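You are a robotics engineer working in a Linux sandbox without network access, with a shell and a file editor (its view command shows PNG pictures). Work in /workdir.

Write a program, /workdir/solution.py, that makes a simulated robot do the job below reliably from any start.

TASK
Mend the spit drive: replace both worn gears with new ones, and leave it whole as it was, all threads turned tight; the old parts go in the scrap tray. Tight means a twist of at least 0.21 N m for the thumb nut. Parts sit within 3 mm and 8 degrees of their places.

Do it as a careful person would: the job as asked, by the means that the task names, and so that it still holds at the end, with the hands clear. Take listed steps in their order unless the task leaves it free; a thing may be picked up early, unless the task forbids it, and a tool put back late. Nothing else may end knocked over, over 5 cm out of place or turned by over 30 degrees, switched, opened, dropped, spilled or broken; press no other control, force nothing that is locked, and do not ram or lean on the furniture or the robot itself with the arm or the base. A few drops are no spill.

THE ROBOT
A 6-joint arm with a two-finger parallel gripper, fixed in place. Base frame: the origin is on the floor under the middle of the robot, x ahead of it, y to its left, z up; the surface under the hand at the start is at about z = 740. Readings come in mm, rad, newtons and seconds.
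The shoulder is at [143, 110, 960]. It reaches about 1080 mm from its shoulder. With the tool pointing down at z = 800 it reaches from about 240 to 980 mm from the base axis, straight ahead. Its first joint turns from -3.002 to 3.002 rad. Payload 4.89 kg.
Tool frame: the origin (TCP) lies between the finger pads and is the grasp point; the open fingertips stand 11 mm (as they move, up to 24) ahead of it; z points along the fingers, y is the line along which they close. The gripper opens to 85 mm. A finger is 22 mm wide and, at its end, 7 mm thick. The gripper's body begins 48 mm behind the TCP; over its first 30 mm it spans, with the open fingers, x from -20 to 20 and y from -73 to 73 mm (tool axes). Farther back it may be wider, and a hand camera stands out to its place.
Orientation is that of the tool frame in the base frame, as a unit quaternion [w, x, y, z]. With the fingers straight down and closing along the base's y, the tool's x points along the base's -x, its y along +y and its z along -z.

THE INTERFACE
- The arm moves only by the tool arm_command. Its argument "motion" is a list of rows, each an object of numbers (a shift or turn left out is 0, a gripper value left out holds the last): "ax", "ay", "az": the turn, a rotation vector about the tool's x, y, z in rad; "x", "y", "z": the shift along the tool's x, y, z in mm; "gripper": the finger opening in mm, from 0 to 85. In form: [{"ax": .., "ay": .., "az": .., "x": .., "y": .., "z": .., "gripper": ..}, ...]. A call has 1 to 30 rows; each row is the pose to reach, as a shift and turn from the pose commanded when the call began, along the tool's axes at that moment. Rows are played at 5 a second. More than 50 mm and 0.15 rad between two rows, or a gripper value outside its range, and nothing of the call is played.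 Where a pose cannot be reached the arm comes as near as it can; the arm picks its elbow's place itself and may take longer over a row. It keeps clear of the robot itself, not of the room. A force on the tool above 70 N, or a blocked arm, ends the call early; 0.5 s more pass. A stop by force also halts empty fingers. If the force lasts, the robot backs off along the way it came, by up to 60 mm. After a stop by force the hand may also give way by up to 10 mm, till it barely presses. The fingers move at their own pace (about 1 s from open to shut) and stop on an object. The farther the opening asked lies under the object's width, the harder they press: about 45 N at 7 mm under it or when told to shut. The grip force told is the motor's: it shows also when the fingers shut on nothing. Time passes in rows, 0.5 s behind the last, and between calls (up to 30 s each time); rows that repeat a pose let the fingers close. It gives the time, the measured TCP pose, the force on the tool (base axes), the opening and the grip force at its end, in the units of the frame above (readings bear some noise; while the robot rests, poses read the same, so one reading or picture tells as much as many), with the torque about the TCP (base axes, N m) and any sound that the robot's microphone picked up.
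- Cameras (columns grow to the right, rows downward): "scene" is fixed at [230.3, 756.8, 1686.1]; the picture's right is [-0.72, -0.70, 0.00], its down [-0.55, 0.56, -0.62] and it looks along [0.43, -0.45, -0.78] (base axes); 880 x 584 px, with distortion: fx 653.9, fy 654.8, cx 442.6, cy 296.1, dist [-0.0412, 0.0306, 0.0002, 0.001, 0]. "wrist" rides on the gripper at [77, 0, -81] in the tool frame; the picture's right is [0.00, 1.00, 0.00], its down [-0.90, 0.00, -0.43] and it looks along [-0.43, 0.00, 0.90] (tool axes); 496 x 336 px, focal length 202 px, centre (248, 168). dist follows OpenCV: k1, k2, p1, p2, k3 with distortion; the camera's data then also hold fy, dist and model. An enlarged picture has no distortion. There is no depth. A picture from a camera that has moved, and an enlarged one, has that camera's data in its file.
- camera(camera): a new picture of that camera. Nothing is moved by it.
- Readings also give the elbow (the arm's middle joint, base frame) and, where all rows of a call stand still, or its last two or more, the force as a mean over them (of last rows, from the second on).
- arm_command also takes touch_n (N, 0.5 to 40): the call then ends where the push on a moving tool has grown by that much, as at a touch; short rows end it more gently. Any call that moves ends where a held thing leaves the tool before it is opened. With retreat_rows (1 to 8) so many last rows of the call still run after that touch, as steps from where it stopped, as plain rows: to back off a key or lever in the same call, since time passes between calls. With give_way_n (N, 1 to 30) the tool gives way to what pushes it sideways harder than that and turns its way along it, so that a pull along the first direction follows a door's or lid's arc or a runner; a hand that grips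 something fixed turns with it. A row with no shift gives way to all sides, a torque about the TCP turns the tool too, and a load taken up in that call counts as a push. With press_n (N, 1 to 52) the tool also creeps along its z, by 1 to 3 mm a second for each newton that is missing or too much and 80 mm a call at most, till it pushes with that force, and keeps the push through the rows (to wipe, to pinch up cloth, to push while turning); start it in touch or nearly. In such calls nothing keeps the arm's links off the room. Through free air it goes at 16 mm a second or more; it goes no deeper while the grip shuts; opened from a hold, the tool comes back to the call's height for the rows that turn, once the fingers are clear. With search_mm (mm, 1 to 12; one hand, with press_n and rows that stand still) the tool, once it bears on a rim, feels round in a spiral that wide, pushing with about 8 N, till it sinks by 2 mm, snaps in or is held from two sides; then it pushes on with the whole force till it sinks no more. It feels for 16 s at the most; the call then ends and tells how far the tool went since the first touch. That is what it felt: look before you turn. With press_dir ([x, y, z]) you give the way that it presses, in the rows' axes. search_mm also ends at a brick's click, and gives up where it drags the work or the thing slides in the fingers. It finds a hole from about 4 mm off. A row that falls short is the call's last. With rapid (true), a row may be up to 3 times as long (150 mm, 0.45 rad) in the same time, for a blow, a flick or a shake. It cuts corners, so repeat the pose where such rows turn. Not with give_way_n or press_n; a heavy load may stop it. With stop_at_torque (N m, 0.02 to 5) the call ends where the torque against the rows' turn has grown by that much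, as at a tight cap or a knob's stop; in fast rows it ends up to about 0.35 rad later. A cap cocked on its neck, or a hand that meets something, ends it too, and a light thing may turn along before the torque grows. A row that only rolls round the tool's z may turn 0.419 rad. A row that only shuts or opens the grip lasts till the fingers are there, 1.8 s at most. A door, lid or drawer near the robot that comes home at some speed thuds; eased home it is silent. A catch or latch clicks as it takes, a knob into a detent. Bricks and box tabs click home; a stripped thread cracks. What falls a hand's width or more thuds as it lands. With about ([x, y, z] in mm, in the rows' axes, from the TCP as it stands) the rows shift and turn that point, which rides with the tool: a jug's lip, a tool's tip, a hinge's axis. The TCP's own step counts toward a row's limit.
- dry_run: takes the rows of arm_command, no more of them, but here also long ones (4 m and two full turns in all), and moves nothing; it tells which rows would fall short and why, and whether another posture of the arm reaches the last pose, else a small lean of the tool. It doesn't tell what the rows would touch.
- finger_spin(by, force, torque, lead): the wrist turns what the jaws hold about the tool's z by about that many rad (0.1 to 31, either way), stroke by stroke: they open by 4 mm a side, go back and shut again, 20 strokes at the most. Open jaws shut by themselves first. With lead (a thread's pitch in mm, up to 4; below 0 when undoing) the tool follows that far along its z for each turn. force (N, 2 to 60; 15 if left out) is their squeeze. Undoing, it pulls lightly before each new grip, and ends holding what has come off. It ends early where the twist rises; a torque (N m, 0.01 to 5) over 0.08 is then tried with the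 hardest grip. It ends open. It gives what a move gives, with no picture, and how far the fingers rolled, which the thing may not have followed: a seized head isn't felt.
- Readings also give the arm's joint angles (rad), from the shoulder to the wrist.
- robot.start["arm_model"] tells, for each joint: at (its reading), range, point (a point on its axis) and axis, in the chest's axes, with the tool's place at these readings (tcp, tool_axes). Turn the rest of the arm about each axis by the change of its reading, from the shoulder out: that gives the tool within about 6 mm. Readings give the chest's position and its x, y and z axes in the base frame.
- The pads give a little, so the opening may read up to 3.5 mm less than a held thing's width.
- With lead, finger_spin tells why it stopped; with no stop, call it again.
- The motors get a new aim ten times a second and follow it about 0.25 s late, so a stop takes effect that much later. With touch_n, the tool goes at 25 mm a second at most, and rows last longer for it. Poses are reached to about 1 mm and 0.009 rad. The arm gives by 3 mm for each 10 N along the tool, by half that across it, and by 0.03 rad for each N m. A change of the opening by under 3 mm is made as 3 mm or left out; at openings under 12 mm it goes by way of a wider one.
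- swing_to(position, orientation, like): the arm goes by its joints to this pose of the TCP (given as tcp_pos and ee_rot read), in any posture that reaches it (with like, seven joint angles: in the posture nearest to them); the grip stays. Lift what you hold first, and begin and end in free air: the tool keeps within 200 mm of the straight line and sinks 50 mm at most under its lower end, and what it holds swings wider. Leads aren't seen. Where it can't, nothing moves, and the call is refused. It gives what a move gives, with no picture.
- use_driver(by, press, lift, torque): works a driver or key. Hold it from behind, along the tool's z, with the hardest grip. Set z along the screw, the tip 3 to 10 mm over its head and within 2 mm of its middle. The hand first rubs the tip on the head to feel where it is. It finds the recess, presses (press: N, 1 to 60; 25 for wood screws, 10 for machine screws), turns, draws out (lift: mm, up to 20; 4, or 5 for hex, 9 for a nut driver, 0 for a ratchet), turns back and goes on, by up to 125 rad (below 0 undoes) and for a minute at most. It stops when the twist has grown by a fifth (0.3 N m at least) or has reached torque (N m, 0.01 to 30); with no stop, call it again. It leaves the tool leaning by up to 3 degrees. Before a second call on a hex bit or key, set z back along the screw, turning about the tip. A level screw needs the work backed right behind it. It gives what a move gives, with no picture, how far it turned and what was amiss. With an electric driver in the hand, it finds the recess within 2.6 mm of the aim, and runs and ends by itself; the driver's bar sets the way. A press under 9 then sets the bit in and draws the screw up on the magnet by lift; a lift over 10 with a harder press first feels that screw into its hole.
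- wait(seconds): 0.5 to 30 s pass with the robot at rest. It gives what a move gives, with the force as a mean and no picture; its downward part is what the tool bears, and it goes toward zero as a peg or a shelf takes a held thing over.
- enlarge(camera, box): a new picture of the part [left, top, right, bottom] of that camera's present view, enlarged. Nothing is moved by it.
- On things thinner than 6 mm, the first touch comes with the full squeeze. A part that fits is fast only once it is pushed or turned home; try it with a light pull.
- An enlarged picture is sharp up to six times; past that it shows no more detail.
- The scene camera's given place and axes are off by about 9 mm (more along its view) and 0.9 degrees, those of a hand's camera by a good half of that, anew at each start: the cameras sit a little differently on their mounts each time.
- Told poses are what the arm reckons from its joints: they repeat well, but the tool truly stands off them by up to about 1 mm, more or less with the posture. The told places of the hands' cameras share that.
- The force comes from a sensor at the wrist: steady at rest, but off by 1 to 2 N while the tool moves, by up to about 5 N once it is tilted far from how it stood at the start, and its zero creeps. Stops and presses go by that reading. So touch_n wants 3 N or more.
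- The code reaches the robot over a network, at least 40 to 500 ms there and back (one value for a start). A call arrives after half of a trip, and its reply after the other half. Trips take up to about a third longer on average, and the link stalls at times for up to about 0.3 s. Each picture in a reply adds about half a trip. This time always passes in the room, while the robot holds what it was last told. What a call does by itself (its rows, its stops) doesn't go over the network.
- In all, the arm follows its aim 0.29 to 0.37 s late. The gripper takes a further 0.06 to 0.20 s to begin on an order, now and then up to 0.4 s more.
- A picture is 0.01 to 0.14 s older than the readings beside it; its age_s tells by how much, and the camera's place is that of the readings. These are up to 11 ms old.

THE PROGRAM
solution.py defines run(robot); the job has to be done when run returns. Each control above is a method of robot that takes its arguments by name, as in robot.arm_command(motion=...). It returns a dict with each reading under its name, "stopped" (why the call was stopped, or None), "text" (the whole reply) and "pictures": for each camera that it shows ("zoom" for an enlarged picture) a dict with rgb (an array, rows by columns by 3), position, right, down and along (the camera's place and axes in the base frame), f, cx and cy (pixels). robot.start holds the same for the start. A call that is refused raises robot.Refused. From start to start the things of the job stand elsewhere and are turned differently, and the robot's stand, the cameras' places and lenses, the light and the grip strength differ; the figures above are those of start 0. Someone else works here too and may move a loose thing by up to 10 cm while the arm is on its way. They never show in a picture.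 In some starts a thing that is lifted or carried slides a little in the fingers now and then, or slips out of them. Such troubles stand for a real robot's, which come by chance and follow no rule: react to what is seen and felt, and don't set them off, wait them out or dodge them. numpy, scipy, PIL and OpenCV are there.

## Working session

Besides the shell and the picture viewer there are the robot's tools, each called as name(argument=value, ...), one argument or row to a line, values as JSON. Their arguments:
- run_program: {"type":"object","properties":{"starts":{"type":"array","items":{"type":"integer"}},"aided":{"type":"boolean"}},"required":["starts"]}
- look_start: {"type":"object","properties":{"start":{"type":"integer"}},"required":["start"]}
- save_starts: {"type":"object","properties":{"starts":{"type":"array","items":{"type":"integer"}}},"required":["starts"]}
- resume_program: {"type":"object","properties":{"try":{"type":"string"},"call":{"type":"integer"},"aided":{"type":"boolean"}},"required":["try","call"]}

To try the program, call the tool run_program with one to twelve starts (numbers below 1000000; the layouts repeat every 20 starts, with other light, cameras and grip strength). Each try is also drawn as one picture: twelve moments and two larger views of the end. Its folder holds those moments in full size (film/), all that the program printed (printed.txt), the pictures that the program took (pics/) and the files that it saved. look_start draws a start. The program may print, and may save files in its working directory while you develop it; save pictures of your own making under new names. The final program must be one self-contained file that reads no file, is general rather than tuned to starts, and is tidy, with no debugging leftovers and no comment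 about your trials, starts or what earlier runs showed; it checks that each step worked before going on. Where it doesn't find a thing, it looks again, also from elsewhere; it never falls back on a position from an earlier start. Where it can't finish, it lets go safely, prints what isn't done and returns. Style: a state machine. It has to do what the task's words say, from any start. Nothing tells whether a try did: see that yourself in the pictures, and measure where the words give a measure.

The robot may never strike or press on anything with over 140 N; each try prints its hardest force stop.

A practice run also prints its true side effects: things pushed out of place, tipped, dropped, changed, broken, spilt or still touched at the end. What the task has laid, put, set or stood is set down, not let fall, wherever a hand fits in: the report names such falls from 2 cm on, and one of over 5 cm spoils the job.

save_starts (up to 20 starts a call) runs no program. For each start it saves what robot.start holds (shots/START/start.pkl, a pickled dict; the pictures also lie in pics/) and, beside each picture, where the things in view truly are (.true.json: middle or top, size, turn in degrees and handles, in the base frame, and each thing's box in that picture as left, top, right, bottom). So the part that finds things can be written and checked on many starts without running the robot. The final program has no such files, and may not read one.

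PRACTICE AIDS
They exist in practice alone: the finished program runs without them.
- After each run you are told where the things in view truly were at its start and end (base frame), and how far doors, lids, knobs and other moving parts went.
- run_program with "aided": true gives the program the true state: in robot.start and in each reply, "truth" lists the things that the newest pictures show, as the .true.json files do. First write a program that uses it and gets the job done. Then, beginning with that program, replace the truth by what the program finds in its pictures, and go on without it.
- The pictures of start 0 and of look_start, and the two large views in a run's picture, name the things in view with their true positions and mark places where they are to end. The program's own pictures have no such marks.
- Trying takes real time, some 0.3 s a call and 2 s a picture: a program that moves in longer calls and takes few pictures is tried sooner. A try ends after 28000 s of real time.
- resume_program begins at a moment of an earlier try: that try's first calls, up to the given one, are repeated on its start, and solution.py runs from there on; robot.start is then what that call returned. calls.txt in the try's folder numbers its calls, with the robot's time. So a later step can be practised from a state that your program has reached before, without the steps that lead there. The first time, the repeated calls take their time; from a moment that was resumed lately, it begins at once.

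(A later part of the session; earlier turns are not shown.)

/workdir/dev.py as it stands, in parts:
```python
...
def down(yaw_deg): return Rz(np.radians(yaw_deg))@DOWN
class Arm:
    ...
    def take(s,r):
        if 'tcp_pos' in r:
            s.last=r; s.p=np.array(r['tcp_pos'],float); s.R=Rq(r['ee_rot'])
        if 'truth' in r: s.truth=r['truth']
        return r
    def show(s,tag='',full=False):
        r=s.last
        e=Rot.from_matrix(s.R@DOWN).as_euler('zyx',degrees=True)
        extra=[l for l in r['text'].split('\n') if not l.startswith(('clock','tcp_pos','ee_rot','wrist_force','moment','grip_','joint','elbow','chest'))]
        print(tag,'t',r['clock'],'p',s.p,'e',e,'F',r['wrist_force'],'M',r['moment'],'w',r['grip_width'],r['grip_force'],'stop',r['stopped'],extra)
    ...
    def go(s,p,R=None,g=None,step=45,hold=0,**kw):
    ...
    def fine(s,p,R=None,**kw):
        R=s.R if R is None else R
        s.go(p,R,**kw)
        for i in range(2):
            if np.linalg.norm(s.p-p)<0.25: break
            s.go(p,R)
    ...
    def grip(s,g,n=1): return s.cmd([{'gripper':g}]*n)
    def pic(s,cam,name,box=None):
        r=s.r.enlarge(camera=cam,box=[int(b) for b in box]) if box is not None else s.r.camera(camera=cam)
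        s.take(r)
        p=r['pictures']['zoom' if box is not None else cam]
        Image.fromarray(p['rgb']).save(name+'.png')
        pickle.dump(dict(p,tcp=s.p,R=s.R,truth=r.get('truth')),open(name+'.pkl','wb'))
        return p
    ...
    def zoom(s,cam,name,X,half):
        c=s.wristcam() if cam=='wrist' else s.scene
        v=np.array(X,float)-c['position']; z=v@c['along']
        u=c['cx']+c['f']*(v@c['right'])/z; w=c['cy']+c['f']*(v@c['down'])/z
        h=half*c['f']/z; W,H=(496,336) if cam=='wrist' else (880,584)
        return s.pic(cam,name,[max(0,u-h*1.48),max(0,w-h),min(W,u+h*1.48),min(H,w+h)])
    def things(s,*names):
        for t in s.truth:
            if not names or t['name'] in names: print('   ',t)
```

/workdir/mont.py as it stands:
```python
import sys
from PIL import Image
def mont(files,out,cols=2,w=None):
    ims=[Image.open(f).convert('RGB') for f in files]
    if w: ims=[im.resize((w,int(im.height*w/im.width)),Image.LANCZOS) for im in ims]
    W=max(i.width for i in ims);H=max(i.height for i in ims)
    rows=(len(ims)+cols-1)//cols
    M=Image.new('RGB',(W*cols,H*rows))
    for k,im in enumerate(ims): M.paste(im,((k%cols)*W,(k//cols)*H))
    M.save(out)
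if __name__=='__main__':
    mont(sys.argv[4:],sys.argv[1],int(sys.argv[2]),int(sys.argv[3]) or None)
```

View /workdir/pics/a.png

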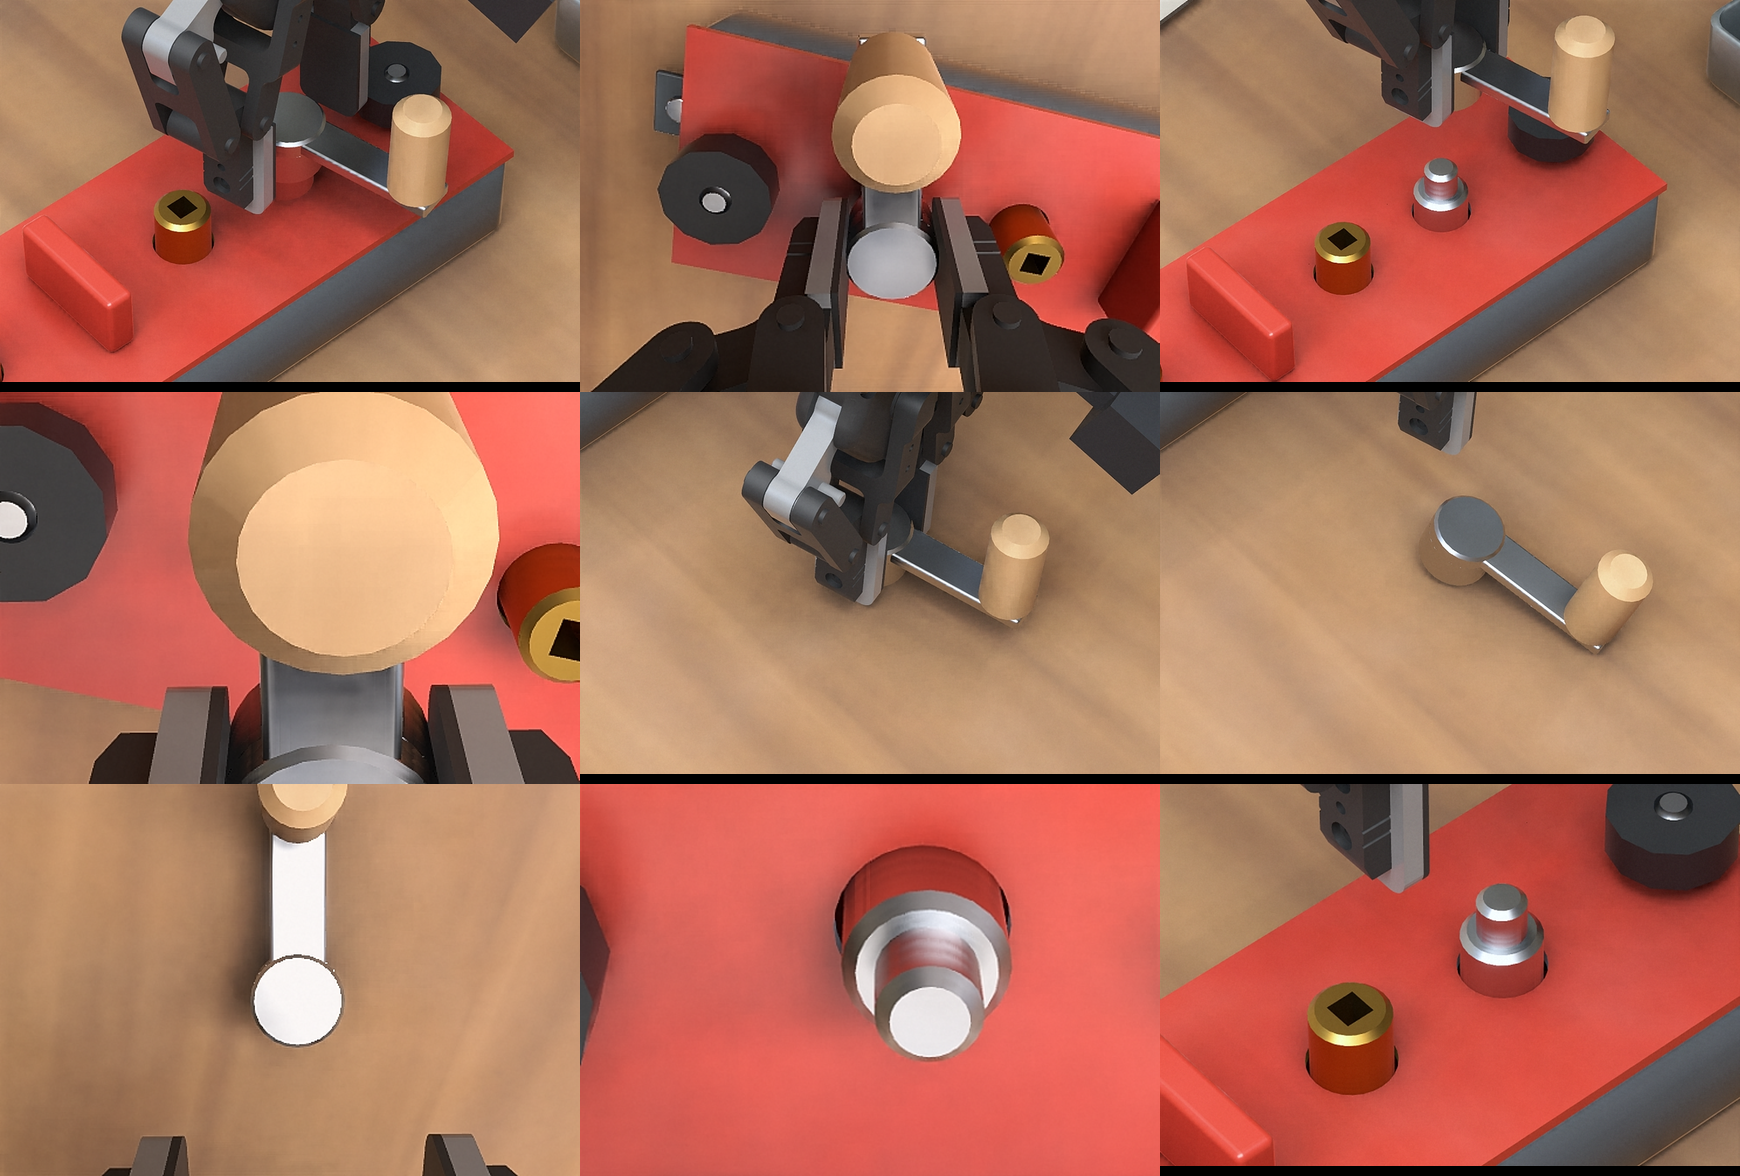

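```bash
cd /workdir; cat > solution.py <<'EOF'
import sys; sys.path.insert(0,'/workdir')
from dev import *
def run(robot):
    a=Arm(robot); a.scene=pickle.load(open('/workdir/shots/4/start.pkl','rb'))['pictures']['scene']
    a.go([635,346,850],down(0),g=42)
    a.fine([635,346,803],down(0)); a.show()
    a.take(robot.finger_spin(by=-3,force=20,torque=1.0,lead=-1.0)); a.show('spin'); print(a.last['text'])
    a.pic('wrist','x'); a.things('thumb nut')
    for k in range(4):
        a.take(robot.finger_spin(by=-12.5,force=20,torque=1.0,lead=-1.0)); a.show('spin')
        a.zoom('scene','n%d'%k,[635,346,795],50); a.things('thumb nut')
        if a.last['grip_force']>3: break
EOF
```

```text
(no output)
```

resume_program(
  try="004_start4",
  call=42,
  aided=true,
)

```text
start 4: the program ran to its end; ended at 275 s after 12 calls; force stops 0; side effects: spit nut1 is still touched; picture: runs/005_start4/film.png
truly, at the start (base frame, mm): spit gear middle [635.0, 605.0, 770.0], turned -90.0 degrees; spit gear middle [635.0, 521.0, 770.0], turned -90.0 degrees; spit gear middle [635.0, 437.0, 770.0], turned -90.0 degrees; idler gear middle [714.0, 647.0, 752.0], turned -125.0 degrees; idler gear middle [467.0, 602.0, 752.0], turned -171.0 degrees; crank gear middle [634.0, 395.0, 773.0], turned -75.0 degrees; drive cover middle [635.0, 500.0, 787.0], turned -90.0 degrees; thumb nut middle [635.0, 654.0, 785.0], turned -90.0 degrees; thumb nut middle [635.0, 346.0, 785.0], turned -90.0 degrees; hand crank middle [611.0, 389.0, 814.0], turned -75.0 degrees; scrap tray top [600.0, 195.0, 744.0], turned -90.0 degrees
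truly, at the end (base frame, mm): spit gear middle [635.0, 605.0, 770.0], turned -90.0 degrees; spit gear middle [635.0, 521.0, 770.0], turned -90.0 degrees; spit gear middle [635.0, 437.0, 770.0], turned -90.0 degrees; idler gear middle [714.0, 647.0, 752.0], turned -125.0 degrees; idler gear middle [467.0, 602.0, 752.0], turned -171.0 degrees; crank gear middle [635.0, 395.0, 773.0], turned -77.0 degrees; drive cover middle [635.0, 500.0, 787.0], turned -90.0 degrees; thumb nut middle [635.0, 654.0, 785.0], turned -90.0 degrees; thumb nut middle [635.0, 346.0, 798.0], turned 16.0 degrees; hand crank middle [471.0, 392.0, 762.0], turned -76.0 degrees; scrap tray top [600.0, 195.0, 744.0], turned -90.0 degrees; scrap tray middle [600.0, 195.0, 755.0], turned -90.0 degrees; leaflet middle [891.0, 410.0, 873.0], turned -81.0 degrees
9] e [-0.34  0.34 -0.34] F [-0.3, -0.3, 0.3] M [0.05, -0.04, 0.0] w 42.0 0.1 stop None []
spin t 81.0 p [635.5 347.  803.5] e [51.7   0.16 -0.2 ] F [-0.5, 0.1, 0.2] M [-0.01, -0.06, 0.0] w 44.5 0.1 stop None ['mean force: [-0.27, 0.05, 0.0]', 'fingers rolled: -3.002', 'strokes: 3']
clock: 81.0
tcp_pos: [635.5, 347.0, 803.5]
ee_rot: [-0.002, -0.436, 0.9, -0.001]
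wrist_force: [-0.5, 0.1, 0.2]
mean force: [-0.27, 0.05, 0.0]
moment: [-0.01, -0.06, 0.0]
grip_width: 44.5
grip_force: 0.1
joint angles: [0.342, 0.654, 0.0, 1.613, 2.262, 1.573, -0.56]
elbow: [300.9, 94.0, 1296.9]
chest position: [-0.1, 0.0, 960.1]
chest axes: [[1.0, 0.0, 0.0], [0.0, 1.0, 0.0], [0.0, 0.0, 1.0]]
fingers rolled: -3.002
strokes: 3
    {'name': 'thumb nut', 'centre': [635.0, 654.0, 785.0], 'size': [30.0, 30.0, 16.0], 'yaw': -90.0, 'tilt': 0, 'foot_top_z': [777.0, 793.0]}
    {'name': 'thumb nut', 'centre': [635.0, 346.0, 786.0], 'size': [30.0, 30.0, 16.0], 'yaw': 81.0, 'tilt': 0, 'foot_top_z': [778.0, 794.0]}
spin t 149.2 p [635.1 346.9 805.6] e [47.55  0.47 -1.21] F [-0.1, -0.2, -0.1] M [0.02, 0.0, 0.01] w 42.4 0.0 stop None ['mean force: [-0.05, -0.16, -0.21]', 'fingers rolled: -12.497', 'strokes: 6']
    {'name': 'thumb nut', 'centre': [635.0, 654.0, 785.0], 'size': [30.0, 30.0, 16.0], 'yaw': -90.0, 'tilt': 0, 'foot_top_z': [777.0, 793.0]}
    {'name': 'thumb nut', 'centre': [635.0, 346.0, 788.0], 'size': [30.0, 30.0, 16.0], 'yaw': 71.0, 'tilt': 0, 'foot_top_z': [780.0, 796.0]}
spin t 220.7 p [635.7 347.7 807.7] e [43.69  0.15 -1.17] F [0.0, -0.4, -0.1] M [0.05, -0.01, 0.0] w 41.6 0.0 stop None ['mean force: [-0.11, -0.48, 0.1]', 'fingers rolled: -12.497', 'strokes: 6']
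    {'name': 'thumb nut', 'centre': [635.0, 654.0, 785.0], 'size': [30.0, 30.0, 16.0], 'yaw': -90.0, 'tilt': 0, 'foot_top_z': [777.0, 793.0]}
    {'name': 'thumb nut', 'centre': [635.0, 346.0, 790.0], 'size': [30.0, 30.0, 16.0], 'yaw': 66.0, 'tilt': 0, 'foot_top_z': [782.0, 798.0]}
spin t 275.4 p [635.5 347.1 814.5] e [174.27  -0.4   -1.17] F [-0.5, -0.3, -0.5] M [0.05, -0.07, 0.02] w 27.6 43.0 stop it has come off its thread and is still held ['fingers rolled: -11.694', 'strokes: 5', 'stopped: it has come off its thread and is still held']
    {'name': 'thumb nut', 'centre': [635.0, 654.0, 785.0], 'size': [30.0, 30.0, 16.0], 'yaw': -90.0, 'tilt': 0, 'foot_top_z': [777.0, 793.0]}
    {'name': 'thumb nut', 'centre': [635.0, 346.0, 798.0], 'size': [30.0, 30.0, 16.0], 'yaw': 16.0, 'tilt': 2, 'foot_top_z': [789.0, 806.0]}
```

```bash
cd /workdir; cat > solution.py <<'EOF'
import sys; sys.path.insert(0,'/workdir')
from dev import *
def run(robot):
    a=Arm(robot); a.scene=pickle.load(open('/workdir/shots/4/start.pkl','rb'))['pictures']['scene']
    a.take(robot.wait(seconds=0.5))
    a.go(a.p+[0,0,12],step=3); a.show()
    a.zoom('scene','n0',[635,346,805],40); a.things('thumb nut')
    a.go(a.p+[0,0,40]); 
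    a.go([500,320,860],down(90))
    a.go([500,320,860],down(0))
    a.zoom('wrist','n1',a.p+[0,0,-15],30)
    a.go([500,320,780],down(0)); 
    a.go([500,320,755],down(0),step=2,touch_n=4); a.show('touch')
    a.grip(45,2); a.go([500,320,820]); a.zoom('wrist','n2',[500,320,750],25);a.things('thumb nut')
    a.go([635,346,850],down(0),g=42); a.zoom('wrist','n3',[635,346,785],20)
    a.go([635,654,850],down(0),g=42)
    a.fine([635,654,803],down(0)); a.show()
    for k in range(4):
        a.take(robot.finger_spin(by=-31,force=20,torque=1.0,lead=-1.25)); a.show('spin')
        if a.last['grip_force']>3: break
    a.zoom('scene','n4',[635,654,795],50); a.things('thumb nut')
    a.go(a.p+[0,0,12],step=3); a.show()
    a.go(a.p+[0,0,40]); 
    a.go([500,680,860],down(90))
    a.go([500,680,860],down(0))
    a.go([500,680,780],down(0)); 
    a.go([500,680,755],down(0),step=2,touch_n=4); a.show('touch')
    a.grip(45,2); a.go([500,680,850]); 
    a.go([635,479,850],down(0),g=30); a.zoom('wrist','n5',[635,479,790],40); a.things('thumb nut')
    a.fine([635,479,804],down(0)); a.show()
    a.grip(0,2); a.show()
    for k in range(4):
        a.go(a.p+[0,0,8],step=2); a.show()
    a.go(a.p+[0,0,40]); a.show()
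    a.zoom('scene','n6',[635,500,800],130); a.things()
    a.pic('wrist','n7')
EOF
```

```text
(no output)
```

resume_program(
  try="005_start4",
  call=54,
  aided=true,
)

```text
start 4: the program ran to its end; ended at 514 s after 43 calls; force stops 0; side effects: spit cover is still touched; picture: runs/006_start4/film.png
truly, at the start (base frame, mm): spit gear middle [635.0, 605.0, 770.0], turned -90.0 degrees; spit gear middle [635.0, 521.0, 770.0], turned -90.0 degrees; spit gear middle [635.0, 437.0, 770.0], turned -90.0 degrees; idler gear middle [714.0, 647.0, 752.0], turned -125.0 degrees; idler gear middle [467.0, 602.0, 752.0], turned -171.0 degrees; crank gear middle [634.0, 395.0, 773.0], turned -75.0 degrees; drive cover middle [635.0, 500.0, 787.0], turned -90.0 degrees; thumb nut middle [635.0, 654.0, 785.0], turned -90.0 degrees; thumb nut middle [635.0, 346.0, 785.0], turned -90.0 degrees; hand crank middle [611.0, 389.0, 814.0], turned -75.0 degrees; scrap tray top [600.0, 195.0, 744.0], turned -90.0 degrees
truly, at the end (base frame, mm): spit gear middle [635.0, 605.0, 770.0], turned -90.0 degrees; spit gear middle [635.0, 521.0, 770.0], turned -90.0 degrees; spit gear middle [635.0, 437.0, 770.0], turned -90.0 degrees; idler gear middle [714.0, 647.0, 752.0], turned -125.0 degrees; idler gear middle [467.0, 602.0, 752.0], turned -171.0 degrees; crank gear middle [635.0, 395.0, 773.0], turned -77.0 degrees; drive cover middle [635.0, 498.0, 859.0], turned -90.0 degrees; thumb nut middle [500.0, 678.0, 748.0], turned 89.0 degrees; thumb nut middle [499.0, 319.0, 748.0], turned -158.0 degrees; hand crank middle [471.0, 392.0, 762.0], turned -76.0 degrees; worn gear middle [635.0, 563.0, 760.0], turned -75.0 degrees; worn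 gear middle [635.0, 479.0, 760.0], turned -75.0 degrees; scrap tray top [600.0, 195.0, 744.0], turned -90.0 degrees; leaflet middle [891.0, 410.0, 873.0], turned -81.0 degrees; scrap tray middle [600.0, 195.0, 755.0], turned -90.0 degrees
0.01, 0.04] w 10.0 43.3 stop None []
 t 511.2 p [635.6 478.6 827. ] e [ 0.11 -0.   -0.11] F [-0.3, -0.2, -2.6] M [-0.02, -0.05, -0.01] w 10.0 42.5 stop None []
 t 512.9 p [635.3 478.7 835. ] e [ 0.11 -0.   -0.11] F [-0.2, -0.1, -2.8] M [-0.04, -0.03, 0.01] w 10.0 43.4 stop None []
 t 513.8 p [635.2 478.5 875.4] e [ 0.11 -0.   -0.11] F [-0.3, -0.2, -2.4] M [-0.01, -0.05, 0.0] w 10.0 42.2 stop None []
    {'name': 'spit gear', 'centre': [635.0, 605.0, 770.0], 'size': [53.0, 53.0, 45.0], 'yaw': -90.0, 'tilt': 0, 'foot_top_z': [748.0, 793.0]}
    {'name': 'spit gear', 'centre': [635.0, 521.0, 770.0], 'size': [53.0, 53.0, 45.0], 'yaw': -90.0, 'tilt': 0, 'foot_top_z': [748.0, 793.0]}
    {'name': 'spit gear', 'centre': [635.0, 437.0, 770.0], 'size': [53.0, 53.0, 45.0], 'yaw': -90.0, 'tilt': 0, 'foot_top_z': [748.0, 793.0]}
    {'name': 'idler gear', 'centre': [714.0, 647.0, 752.0], 'size': [41.0, 41.0, 24.0], 'yaw': -125.0, 'tilt': 0, 'foot_top_z': [740.0, 764.0]}
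    {'name': 'idler gear', 'centre': [467.0, 602.0, 752.0], 'size': [41.0, 41.0, 24.0], 'yaw': -171.0, 'tilt': 0, 'foot_top_z': [740.0, 764.0]}
    {'name': 'crank gear', 'centre': [635.0, 395.0, 773.0], 'size': [41.0, 41.0, 50.0], 'yaw': -77.0, 'tilt': 0, 'foot_top_z': [748.0, 798.0]}
    {'name': 'drive cover', 'centre': [635.0, 498.0, 859.0], 'size': [340.0, 80.0, 26.0], 'yaw': -90.0, 'tilt': 0, 'foot_top_z': [845.0, 872.0]}
    {'name': 'thumb nut', 'centre': [500.0, 678.0, 748.0], 'size': [30.0, 30.0, 16.0], 'yaw': 89.0, 'tilt': 0, 'foot_top_z': [740.0, 756.0]}
    {'name': 'thumb nut', 'centre': [499.0, 319.0, 748.0], 'size': [30.0, 30.0, 16.0], 'yaw': -158.0, 'tilt': 0, 'foot_top_z': [740.0, 756.0]}
    {'name': 'hand crank', 'centre': [471.0, 392.0, 762.0], 'size': [24.0, 69.0, 52.0], 'yaw': -76.0, 'tilt': 16, 'foot_top_z': [728.0, 797.0]}
    {'name': 'worn gear', 'centre': [635.0, 563.0, 760.0], 'size': [41.0, 41.0, 24.0], 'yaw': -75.0, 'tilt': 0, 'foot_top_z': [748.0, 772.0]}
    {'name': 'worn gear', 'centre': [635.0, 479.0, 760.0], 'size': [41.0, 41.0, 24.0], 'yaw': -75.0, 'tilt': 0, 'foot_top_z': [748.0, 772.0]}
    {'name': 'scrap tray', 'top': [600.0, 195.0, 744.0], 'size': [118.0, 88.0], 'yaw': -90.0}
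    {'name': 'leaflet', 'centre': [891.0, 410.0, 873.0], 'size': [420.0, 193.0, 265.0], 'yaw': -81.0, 'tilt': 0, 'foot_top_z': [740.0, 1005.0]}
    {'name': 'scrap tray', 'centre': [600.0, 195.0, 755.0], 'size': [130.0, 100.0, 30.0], 'yaw': -90.0, 'tilt': 0, 'foot_top_z': [740.0, 770.0]}
```

```bash
cd /workdir; tail -5 runs/005_start4/calls.txt; ls runs
```

```text
50 149.2 s enlarge
51 220.7 s finger_spin
52 220.8 s enlarge
53 275.4 s finger_spin
54 275.4 s enlarge
002_start4
003_start4
004_start4
005_start4
006_start4
```

```bash
cd /workdir; R=runs/006_start4; grep -v "^    {" $R/printed.txt | cut -c1-220; grep "thumb nut" $R/printed.txt | head -8; python3 mont.py pics/a.png 3 580 $R/n0.png $R/n1.png $R/n2.png $R/n3.png $R/n4.png $R/n5.png $R/n6.png $R/n7.png; ls -la --time-style=full-iso $R | head -20
```

```text
 t 278.1 p [635.4 347.4 827. ] e [174.27  -0.4   -1.17] F [-0.4, -0.5, -0.5] M [0.06, -0.05, 0.0] w 27.6 42.8 stop None []
touch t 289.7 p [499.6 320.  765.1] e [-0.34  0.11 -0.11] F [-0.1, -0.4, 1.0] M [0.09, -0.04, 0.02] w 27.6 42.6 stop stopped in row 11: the force on the tool changed by as much as was asked; the commanded pose now lies o
 t 299.5 p [635.5 653.8 803.6] e [-0.34 -0.23  0.23] F [-0.2, -0.6, 0.5] M [0.08, -0.03, 0.02] w 42.4 0.1 stop None []
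spin t 371.4 p [635.1 655.4 808.2] e [-170.13   -0.03   -0.34] F [-0.5, -0.5, -0.1] M [0.08, -0.07, 0.01] w 44.9 0.1 stop None ['mean force: [-0.64, -0.42, 0.01]', 'fingers rolled: -15.882', 'strokes: 6']
spin t 436.7 p [633.7 655.3 811.5] e [-170.24   -0.67    0.29] F [-0.1, 0.0, 0.2] M [0.01, -0.01, 0.01] w 44.9 0.0 stop None ['mean force: [-0.03, 0.02, 0.12]', 'fingers rolled: -12.566', 'strokes: 5']
spin t 484.2 p [634.  655.5 818.4] e [-170.36   -0.09    0.24] F [0.0, -0.7, -0.3] M [0.1, 0.02, 0.01] w 30.0 42.3 stop it has come off its thread and is still held ['fingers rolled: -9.425', 'strokes: 4', 'stopped: it h
 t 486.3 p [633.9 655.6 830.5] e [-170.36   -0.09    0.24] F [0.1, -0.8, -0.2] M [0.1, 0.01, 0.0] w 30.0 43.0 stop None []
touch t 497.2 p [500.  679.4 768.9] e [-0.23 -0.23 -0.12] F [-0.2, 0.0, 1.1] M [0.02, -0.05, 0.02] w 30.0 42.6 stop stopped in row 9: the force on the tool changed by as much as was asked; the commanded pose now lies on 
 t 504.8 p [635.6 478.1 803.3] e [ 0.11 -0.   -0.23] F [-0.1, 0.0, 0.6] M [-0.01, -0.01, 0.02] w 29.6 0.1 stop None []
 t 506.6 p [635.6 479.3 803.3] e [0.23 0.34 0.11] F [0.4, 2.8, 0.6] M [0.11, -0.03, 0.03] w 10.0 43.0 stop None ['mean force: [-0.2, 1.94, 0.65]']
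 t 508.1 p [635.3 479.2 810.5] e [0.23 0.34 0.11] F [0.8, 2.9, -3.3] M [0.06, -0.07, 0.03] w 10.0 42.7 stop None []
 t 509.6 p [635.7 479.3 818.5] e [0.23 0.46 0.11] F [-0.8, 2.8, -3.0] M [-0.07, -0.01, 0.04] w 10.0 43.3 stop None []
 t 511.2 p [635.6 478.6 827. ] e [ 0.11 -0.   -0.11] F [-0.3, -0.2, -2.6] M [-0.02, -0.05, -0.01] w 10.0 42.5 stop None []
 t 512.9 p [635.3 478.7 835. ] e [ 0.11 -0.   -0.11] F [-0.2, -0.1, -2.8] M [-0.04, -0.03, 0.01] w 10.0 43.4 stop None []
 t 513.8 p [635.2 478.5 875.4] e [ 0.11 -0.   -0.11] F [-0.3, -0.2, -2.4] M [-0.01, -0.05, 0.0] w 10.0 42.2 stop None []
    {'name': 'thumb nut', 'centre': [635.0, 654.0, 785.0], 'size': [30.0, 30.0, 16.0], 'yaw': -90.0, 'tilt': 0, 'foot_top_z': [777.0, 793.0]}
    {'name': 'thumb nut', 'centre': [635.0, 346.0, 810.0], 'size': [30.0, 30.0, 16.0], 'yaw': 16.0, 'tilt': 2, 'foot_top_z': [801.0, 819.0]}
    {'name': 'thumb nut', 'centre': [635.0, 654.0, 785.0], 'size': [30.0, 30.0, 16.0], 'yaw': -90.0, 'tilt': 0, 'foot_top_z': [777.0, 793.0]}
    {'name': 'thumb nut', 'centre': [499.0, 319.0, 748.0], 'size': [30.0, 30.0, 16.0], 'yaw': -158.0, 'tilt': 0, 'foot_top_z': [740.0, 756.0]}
    {'name': 'thumb nut', 'centre': [635.0, 654.0, 797.0], 'size': [30.0, 30.0, 16.0], 'yaw': -81.0, 'tilt': 0, 'foot_top_z': [789.0, 805.0]}
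    {'name': 'thumb nut', 'centre': [499.0, 319.0, 748.0], 'size': [30.0, 30.0, 16.0], 'yaw': -158.0, 'tilt': 0, 'foot_top_z': [740.0, 756.0]}
    {'name': 'thumb nut', 'centre': [500.0, 678.0, 748.0], 'size': [30.0, 30.0, 16.0], 'yaw': 89.0, 'tilt': 0, 'foot_top_z': [740.0, 756.0]}
    {'name': 'thumb nut', 'centre': [499.0, 319.0, 748.0], 'size': [30.0, 30.0, 16.0], 'yaw': -158.0, 'tilt': 0, 'foot_top_z': [740.0, 756.0]}
total 11176
drwxr-xr-x 4 agent agent    4096 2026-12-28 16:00:35.643283409 +0000 .
drwxr-xr-x 7 agent agent    4096 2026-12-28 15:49:05.163314418 +0000 ..
-rw-r--r-- 1 agent agent    2056 1970-01-01 00:00:00.000000000 +0000 calls.txt
drwxr-xr-x 2 agent agent    4096 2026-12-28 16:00:35.631283410 +0000 film
-rw-r--r-- 1 agent agent 1540492 1970-01-01 00:00:00.000000000 +0000 film.png
-rw-r--r-- 1 agent agent 1533509 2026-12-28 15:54:20.875894901 +0000 n0.pkl
-rw-r--r-- 1 agent agent  575230 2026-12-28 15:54:20.871300240 +0000 n0.png
-rw-r--r-- 1 agent agent  502277 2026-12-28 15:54:36.105704641 +0000 n1.pkl
-rw-r--r-- 1 agent agent  165984 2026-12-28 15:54:36.099299556 +0000 n1.png
-rw-r--r-- 1 agent agent  502277 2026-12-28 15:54:47.187879979 +0000 n2.pkl
-rw-r--r-- 1 agent agent  149650 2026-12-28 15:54:47.183299058 +0000 n2.png
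-rw-r--r-- 1 agent agent  502277 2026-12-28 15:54:50.405217082 +0000 n3.pkl
-rw-r--r-- 1 agent agent  157145 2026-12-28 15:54:50.399298914 +0000 n3.png
-rw-r--r-- 1 agent agent 1533385 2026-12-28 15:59:08.702899928 +0000 n4.pkl
-rw-r--r-- 1 agent agent  613279 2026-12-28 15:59:08.695287314 +0000 n4.png
-rw-r--r-- 1 agent agent  502277 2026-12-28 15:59:35.363721674 +0000 n5.pkl
-rw-r--r-- 1 agent agent  167434 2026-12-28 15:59:35.359286117 +0000 n5.png
-rw-r--r-- 1 agent agent 1533755 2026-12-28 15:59:58.081470528 +0000 n6.pkl
-rw-r--r-- 1 agent agent  708485 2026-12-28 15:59:58.075285097 +0000 n6.png
```

View /workdir/pics/a.png

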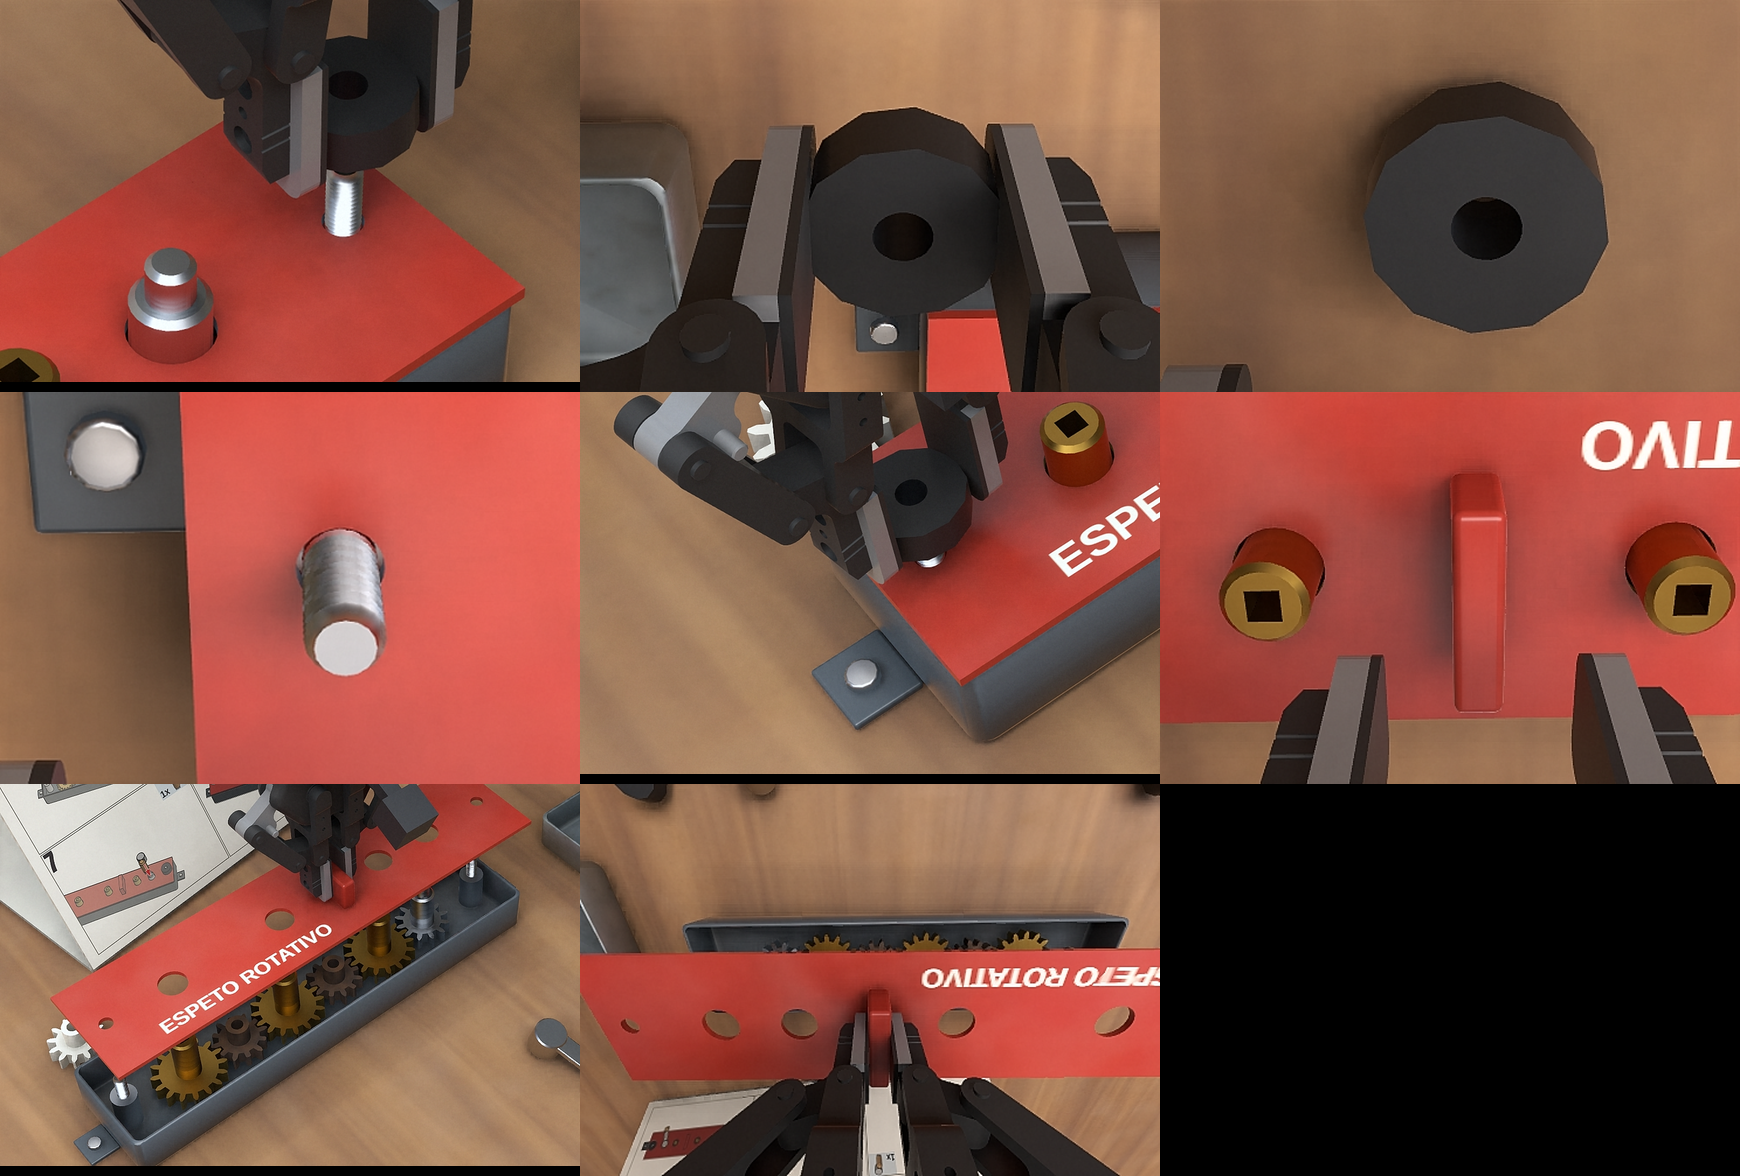

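```bash
cd /workdir
cat > rect.py <<'EOF'
import pickle,json,numpy as np,cv2
def proj(c,X):
    v=X-c['position']; z=v@c['along']; x=(v@c['right'])/z; y=(v@c['down'])/z
    if 'dist' in c:
        k1,k2,p1,p2,k3=c['dist']; r2=x*x+y*y; g=1+k1*r2+k2*r2**2+k3*r2**3
        x,y=x*g+2*p1*x*y+p2*(r2+2*x*x), y*g+p1*(r2+2*y*y)+2*p2*x*y
    return np.stack([c['cx']+c['f']*x,c['cy']+c.get('fy',c['f'])*y],-1)
tiles=[]
for s in range(20):
    d=pickle.load(open(f'shots/{s}/start.pkl','rb')); c=d['pictures']['scene']
    t=[x for x in json.load(open(f'shots/{s}/pics/000_scene.true.json'))['things'] if x['name']=='drive cover'][0]
    a=np.radians(t['yaw']); ex=np.array([np.cos(a),np.sin(a),0]); ey=np.array([-np.sin(a),np.cos(a),0])
    u,v=np.meshgrid(np.arange(-770,770,3.5),np.arange(420,-630,-3.5))
    o=np.array([*t['centre'][:2],740.])
    X=o+u[...,None]*ex+v[...,None]*ey
    m=proj(c,X).astype(np.float32)
    im=cv2.remap(c['rgb'],m[...,0],m[...,1],cv2.INTER_LINEAR)
    for g in range(-700,701,100):
        for h in range(-600,401,100): cv2.circle(im,(int((g+770)/3.5),int((420-h)/3.5)),1,(0,255,0) if g and h else (0,0,255),-1)
    b=-o; cv2.putText(im,f'{s} base {b@ex:.0f},{b@ey:.0f}',(5,15),0,0.5,(255,255,0),1)
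    tiles.append(im)
M=np.vstack([np.hstack(tiles[i*4:i*4+4]) for i in range(5)])
cv2.imwrite('pics/a.png',M[...,::-1])
EOF
python3 rect.py
```

```text
(no output)
```

View /workdir/pics/a.png

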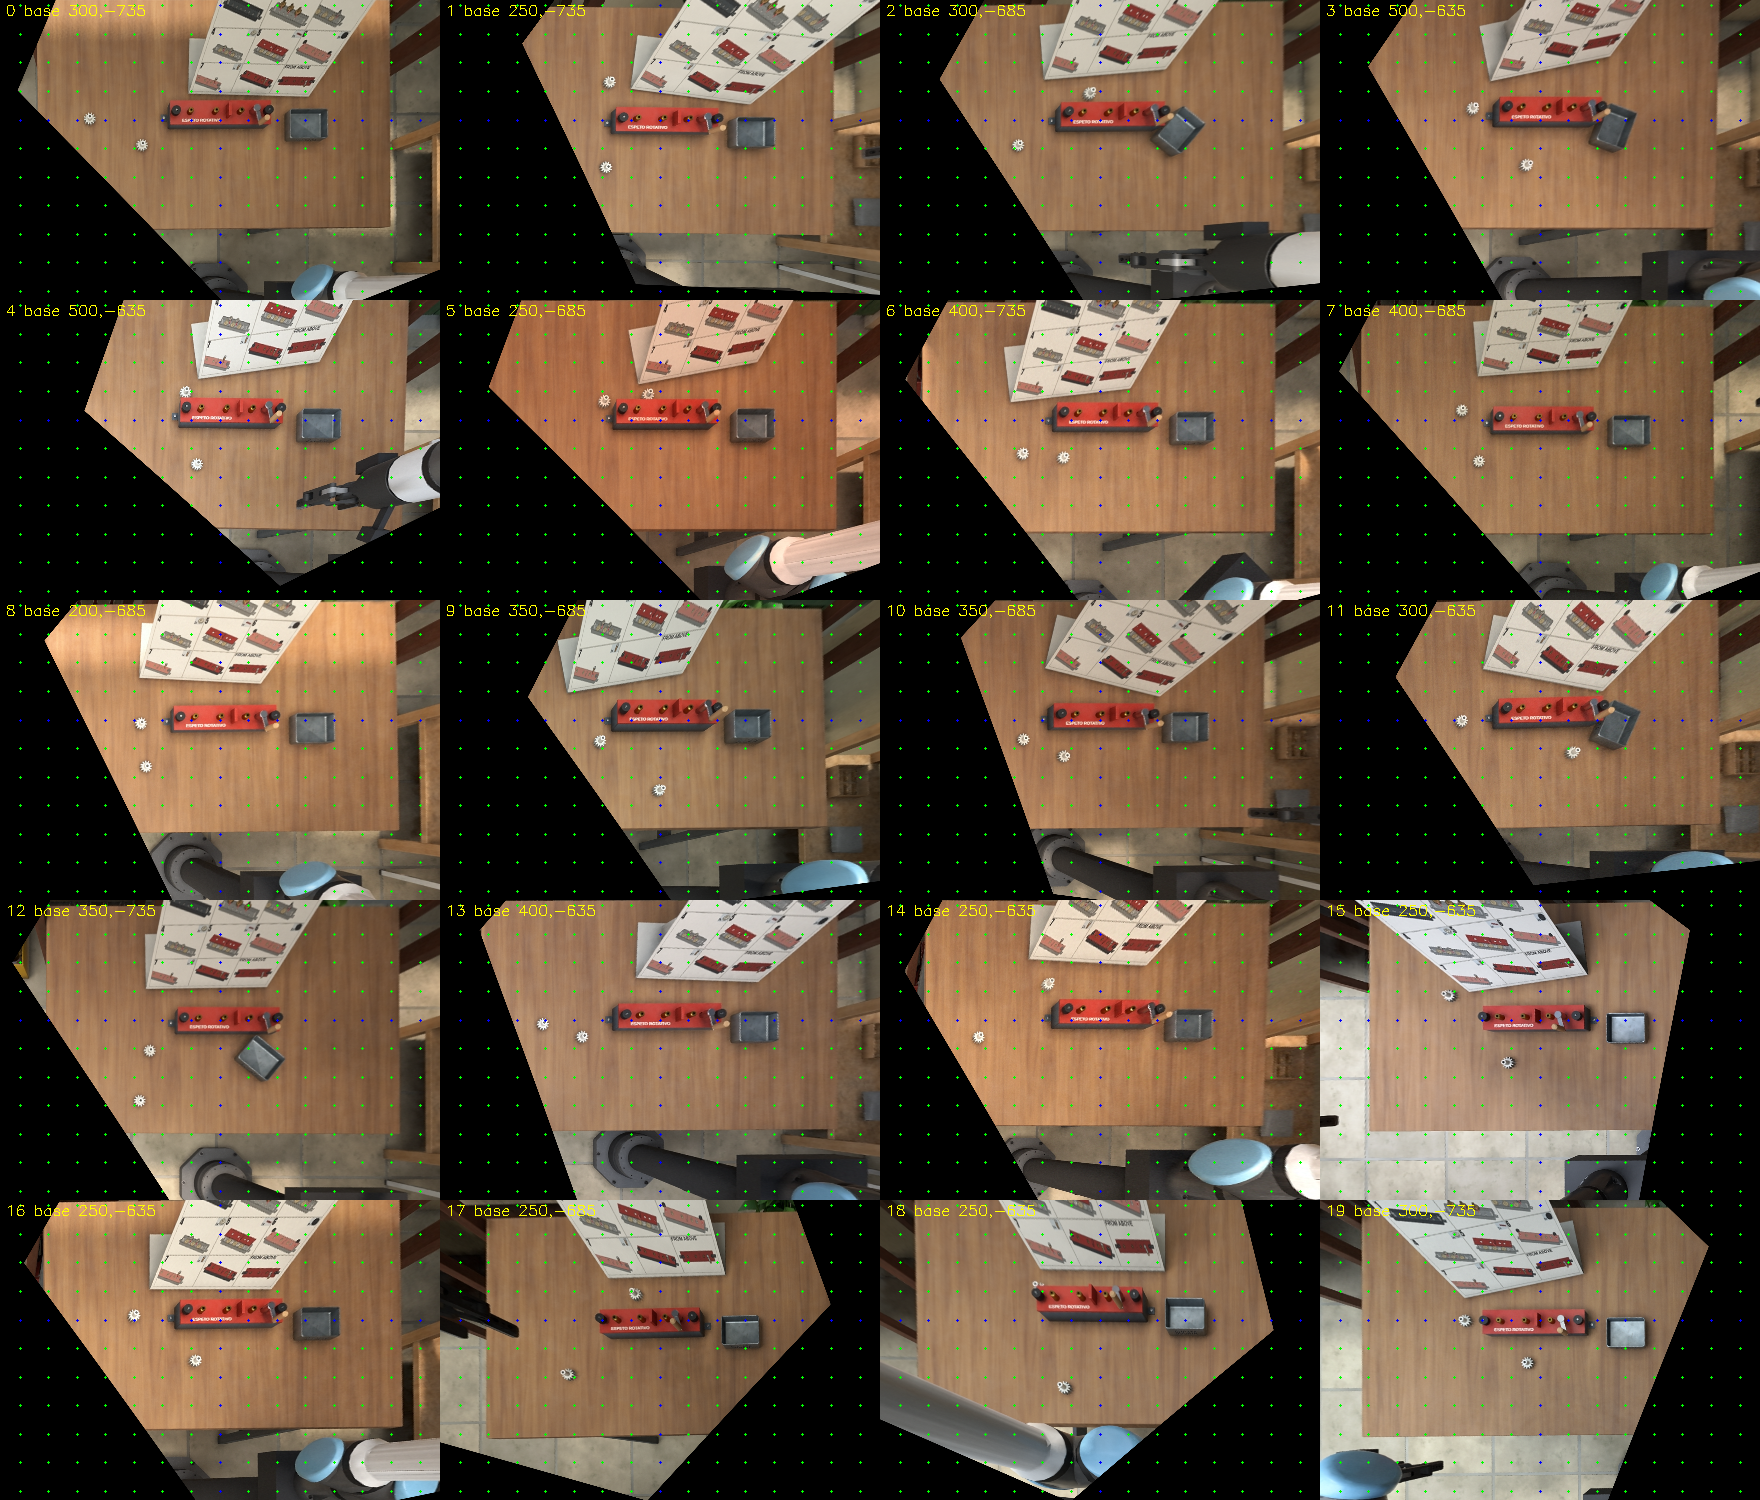

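```bash
cd /workdir; tail -2 runs/006_start4/calls.txt; cat > solution.py <<'EOF'
import sys; sys.path.insert(0,'/workdir')
from dev import *
def run(robot):
    a=Arm(robot); a.scene=pickle.load(open('/workdir/shots/4/start.pkl','rb'))['pictures']['scene']
    a.take(robot.wait(seconds=0.5))
    a.zoom('wrist','k0',a.p+[0,0,-27],120)
    a.go([365,479,875],down(0)); a.go([365,479,780],down(0)); a.go([365,479,760],down(0),step=2,touch_n=4); a.show('touch')
    a.grip(35,2); a.go([365,479,850]); a.pic('wrist','k1'); a.things('drive cover')
    a.go([690,500,900],down(0),g=32); a.zoom('wrist','k2',[635,500,760],120)
    a.go([700,479,830],down(0)); a.zoom('wrist','k3',[635,479,760],45)
    a.go([700,563,830],down(0)); a.zoom('wrist','k4',[635,563,760],45)
    for i,y in enumerate((563,479)):
        a.go([635,y,840],down(0),g=30)
        a.fine([635,y,810],down(0)); a.go([635,y,785],down(0),step=5,touch_n=5); a.show()
        a.zoom('scene','k5%d'%i,[635,y,770],50)
        a.grip(9,2); a.show()
        for k in range(2):
            a.go(a.p+[0,0,10],step=3); a.show()
        a.go([635,y,850]); a.zoom('wrist','k6%d'%i,a.p+[0,0,-20],30); a.things('worn gear','spit gear')
        a.go([600,170+50*i,850],down(0)); a.go([600,170+50*i,795]); a.go([600,170+50*i,770],step=2,touch_n=4); a.show('tray')
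        a.grip(30,2); a.go([600,170+50*i,850])
    a.pic('wrist','k7')
    a.go([700,521,830],down(0)); a.zoom('wrist','k8',[635,521,760],55)
    a.go([635,563,840],down(0)); a.zoom('wrist','k9',[635,563,760],35)
    a.zoom('scene','k10',[635,563,760],35)
EOF
```

```text
96 513.9 s enlarge
97 514.4 s camera
```

resume_program(
  try="006_start4",
  call=97,
  aided=true,
)

```text
start 4: the program ran to its end; ended at 580 s after 52 calls; force stops 0; side effects: none; picture: runs/007_start4/film.png
truly, at the start (base frame, mm): spit gear middle [635.0, 605.0, 770.0], turned -90.0 degrees; spit gear middle [635.0, 521.0, 770.0], turned -90.0 degrees; spit gear middle [635.0, 437.0, 770.0], turned -90.0 degrees; idler gear middle [714.0, 647.0, 752.0], turned -125.0 degrees; idler gear middle [467.0, 602.0, 752.0], turned -171.0 degrees; crank gear middle [634.0, 395.0, 773.0], turned -75.0 degrees; drive cover middle [635.0, 500.0, 787.0], turned -90.0 degrees; thumb nut middle [635.0, 654.0, 785.0], turned -90.0 degrees; thumb nut middle [635.0, 346.0, 785.0], turned -90.0 degrees; hand crank middle [611.0, 389.0, 814.0], turned -75.0 degrees; scrap tray top [600.0, 195.0, 744.0], turned -90.0 degrees
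truly, at the end (base frame, mm): spit gear middle [635.0, 605.0, 770.0], turned -91.0 degrees; spit gear middle [635.0, 521.0, 770.0], turned -93.0 degrees; spit gear middle [635.0, 437.0, 770.0], turned -92.0 degrees; idler gear middle [714.0, 647.0, 752.0], turned -125.0 degrees; idler gear middle [467.0, 602.0, 752.0], turned -171.0 degrees; crank gear middle [635.0, 395.0, 773.0], turned -77.0 degrees; drive cover middle [365.0, 500.0, 753.0], turned -91.0 degrees; thumb nut middle [500.0, 678.0, 748.0], turned 89.0 degrees; thumb nut middle [499.0, 319.0, 748.0], turned -158.0 degrees; hand crank middle [471.0, 392.0, 762.0], turned -76.0 degrees; worn gear middle [599.0, 170.0, 756.0], turned -68.0 degrees; worn gear middle [601.0, 219.0, 756.0], turned -68.0 degrees; scrap tray top [600.0, 195.0, 744.0], turned -90.0 degrees; leaflet middle [891.0, 410.0, 873.0], turned -81.0 degrees; scrap tray middle [600.0, 195.0, 755.0], turned -90.0 degrees
ot_top_z': [748.0, 793.0]}
    {'name': 'spit gear', 'centre': [635.0, 521.0, 770.0], 'size': [53.0, 53.0, 45.0], 'yaw': -92.0, 'tilt': 0, 'foot_top_z': [748.0, 793.0]}
    {'name': 'spit gear', 'centre': [635.0, 437.0, 770.0], 'size': [53.0, 53.0, 45.0], 'yaw': -90.0, 'tilt': 0, 'foot_top_z': [748.0, 793.0]}
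    {'name': 'worn gear', 'centre': [635.0, 562.0, 825.0], 'size': [41.0, 41.0, 24.0], 'yaw': -68.0, 'tilt': 0, 'foot_top_z': [813.0, 837.0]}
    {'name': 'worn gear', 'centre': [635.0, 479.0, 760.0], 'size': [41.0, 41.0, 24.0], 'yaw': -75.0, 'tilt': 0, 'foot_top_z': [748.0, 772.0]}
tray t 548.8 p [599.8 170.2 781. ] e [ 0.    0.11 -0.11] F [-0.4, -0.1, 1.2] M [0.01, -0.08, 0.02] w 14.8 25.6 stop stopped in row 10: the force on the tool changed by as much as was asked; the commanded pose now lies on the row's line, as far along as the tool got ["stopped in row 10: the force on the tool changed by as much as was asked; the commanded pose now lies on the row's line, as far along as the tool got"]
 t 560.0 p [634.4 479.2 784.9] e [ 0.  0. -0.] F [-0.4, 0.1, 0.7] M [-0.03, -0.07, 0.03] w 30.0 0.0 stop None []
 t 562.8 p [634.3 479.6 785. ] e [0.   0.   0.34] F [-0.4, 4.0, 0.6] M [0.09, -0.04, 0.02] w 14.8 24.2 stop None ['mean force: [-0.46, 2.97, 0.72]']
 t 564.3 p [634.3 479.6 793.6] e [-0.    0.23  0.23] F [-2.0, 2.1, -1.3] M [0.09, 0.01, 0.02] w 14.8 23.4 stop None []
 t 565.8 p [634.4 479.5 805.2] e [0.   0.   0.11] F [-0.2, -0.2, 0.0] M [0.03, -0.03, 0.01] w 14.8 23.8 stop None []
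    {'name': 'spit gear', 'centre': [635.0, 605.0, 770.0], 'size': [53.0, 53.0, 45.0], 'yaw': -91.0, 'tilt': 0, 'foot_top_z': [748.0, 793.0]}
    {'name': 'spit gear', 'centre': [635.0, 521.0, 770.0], 'size': [53.0, 53.0, 45.0], 'yaw': -93.0, 'tilt': 0, 'foot_top_z': [748.0, 793.0]}
    {'name': 'spit gear', 'centre': [635.0, 437.0, 770.0], 'size': [53.0, 53.0, 45.0], 'yaw': -92.0, 'tilt': 0, 'foot_top_z': [748.0, 793.0]}
    {'name': 'worn gear', 'centre': [636.0, 477.0, 825.0], 'size': [41.0, 41.0, 24.0], 'yaw': -68.0, 'tilt': 0, 'foot_top_z': [813.0, 837.0]}
tray t 572.5 p [600.3 220.2 781.1] e [ 0.    0.11 -0.  ] F [0.0, -0.1, 1.4] M [0.02, -0.03, 0.02] w 14.8 24.2 stop stopped in row 10: the force on the tool changed by as much as was asked; the commanded pose now lies on the row's line, as far along as the tool got ["stopped in row 10: the force on the tool changed by as much as was asked; the commanded pose now lies on the row's line, as far along as the tool got"]
```

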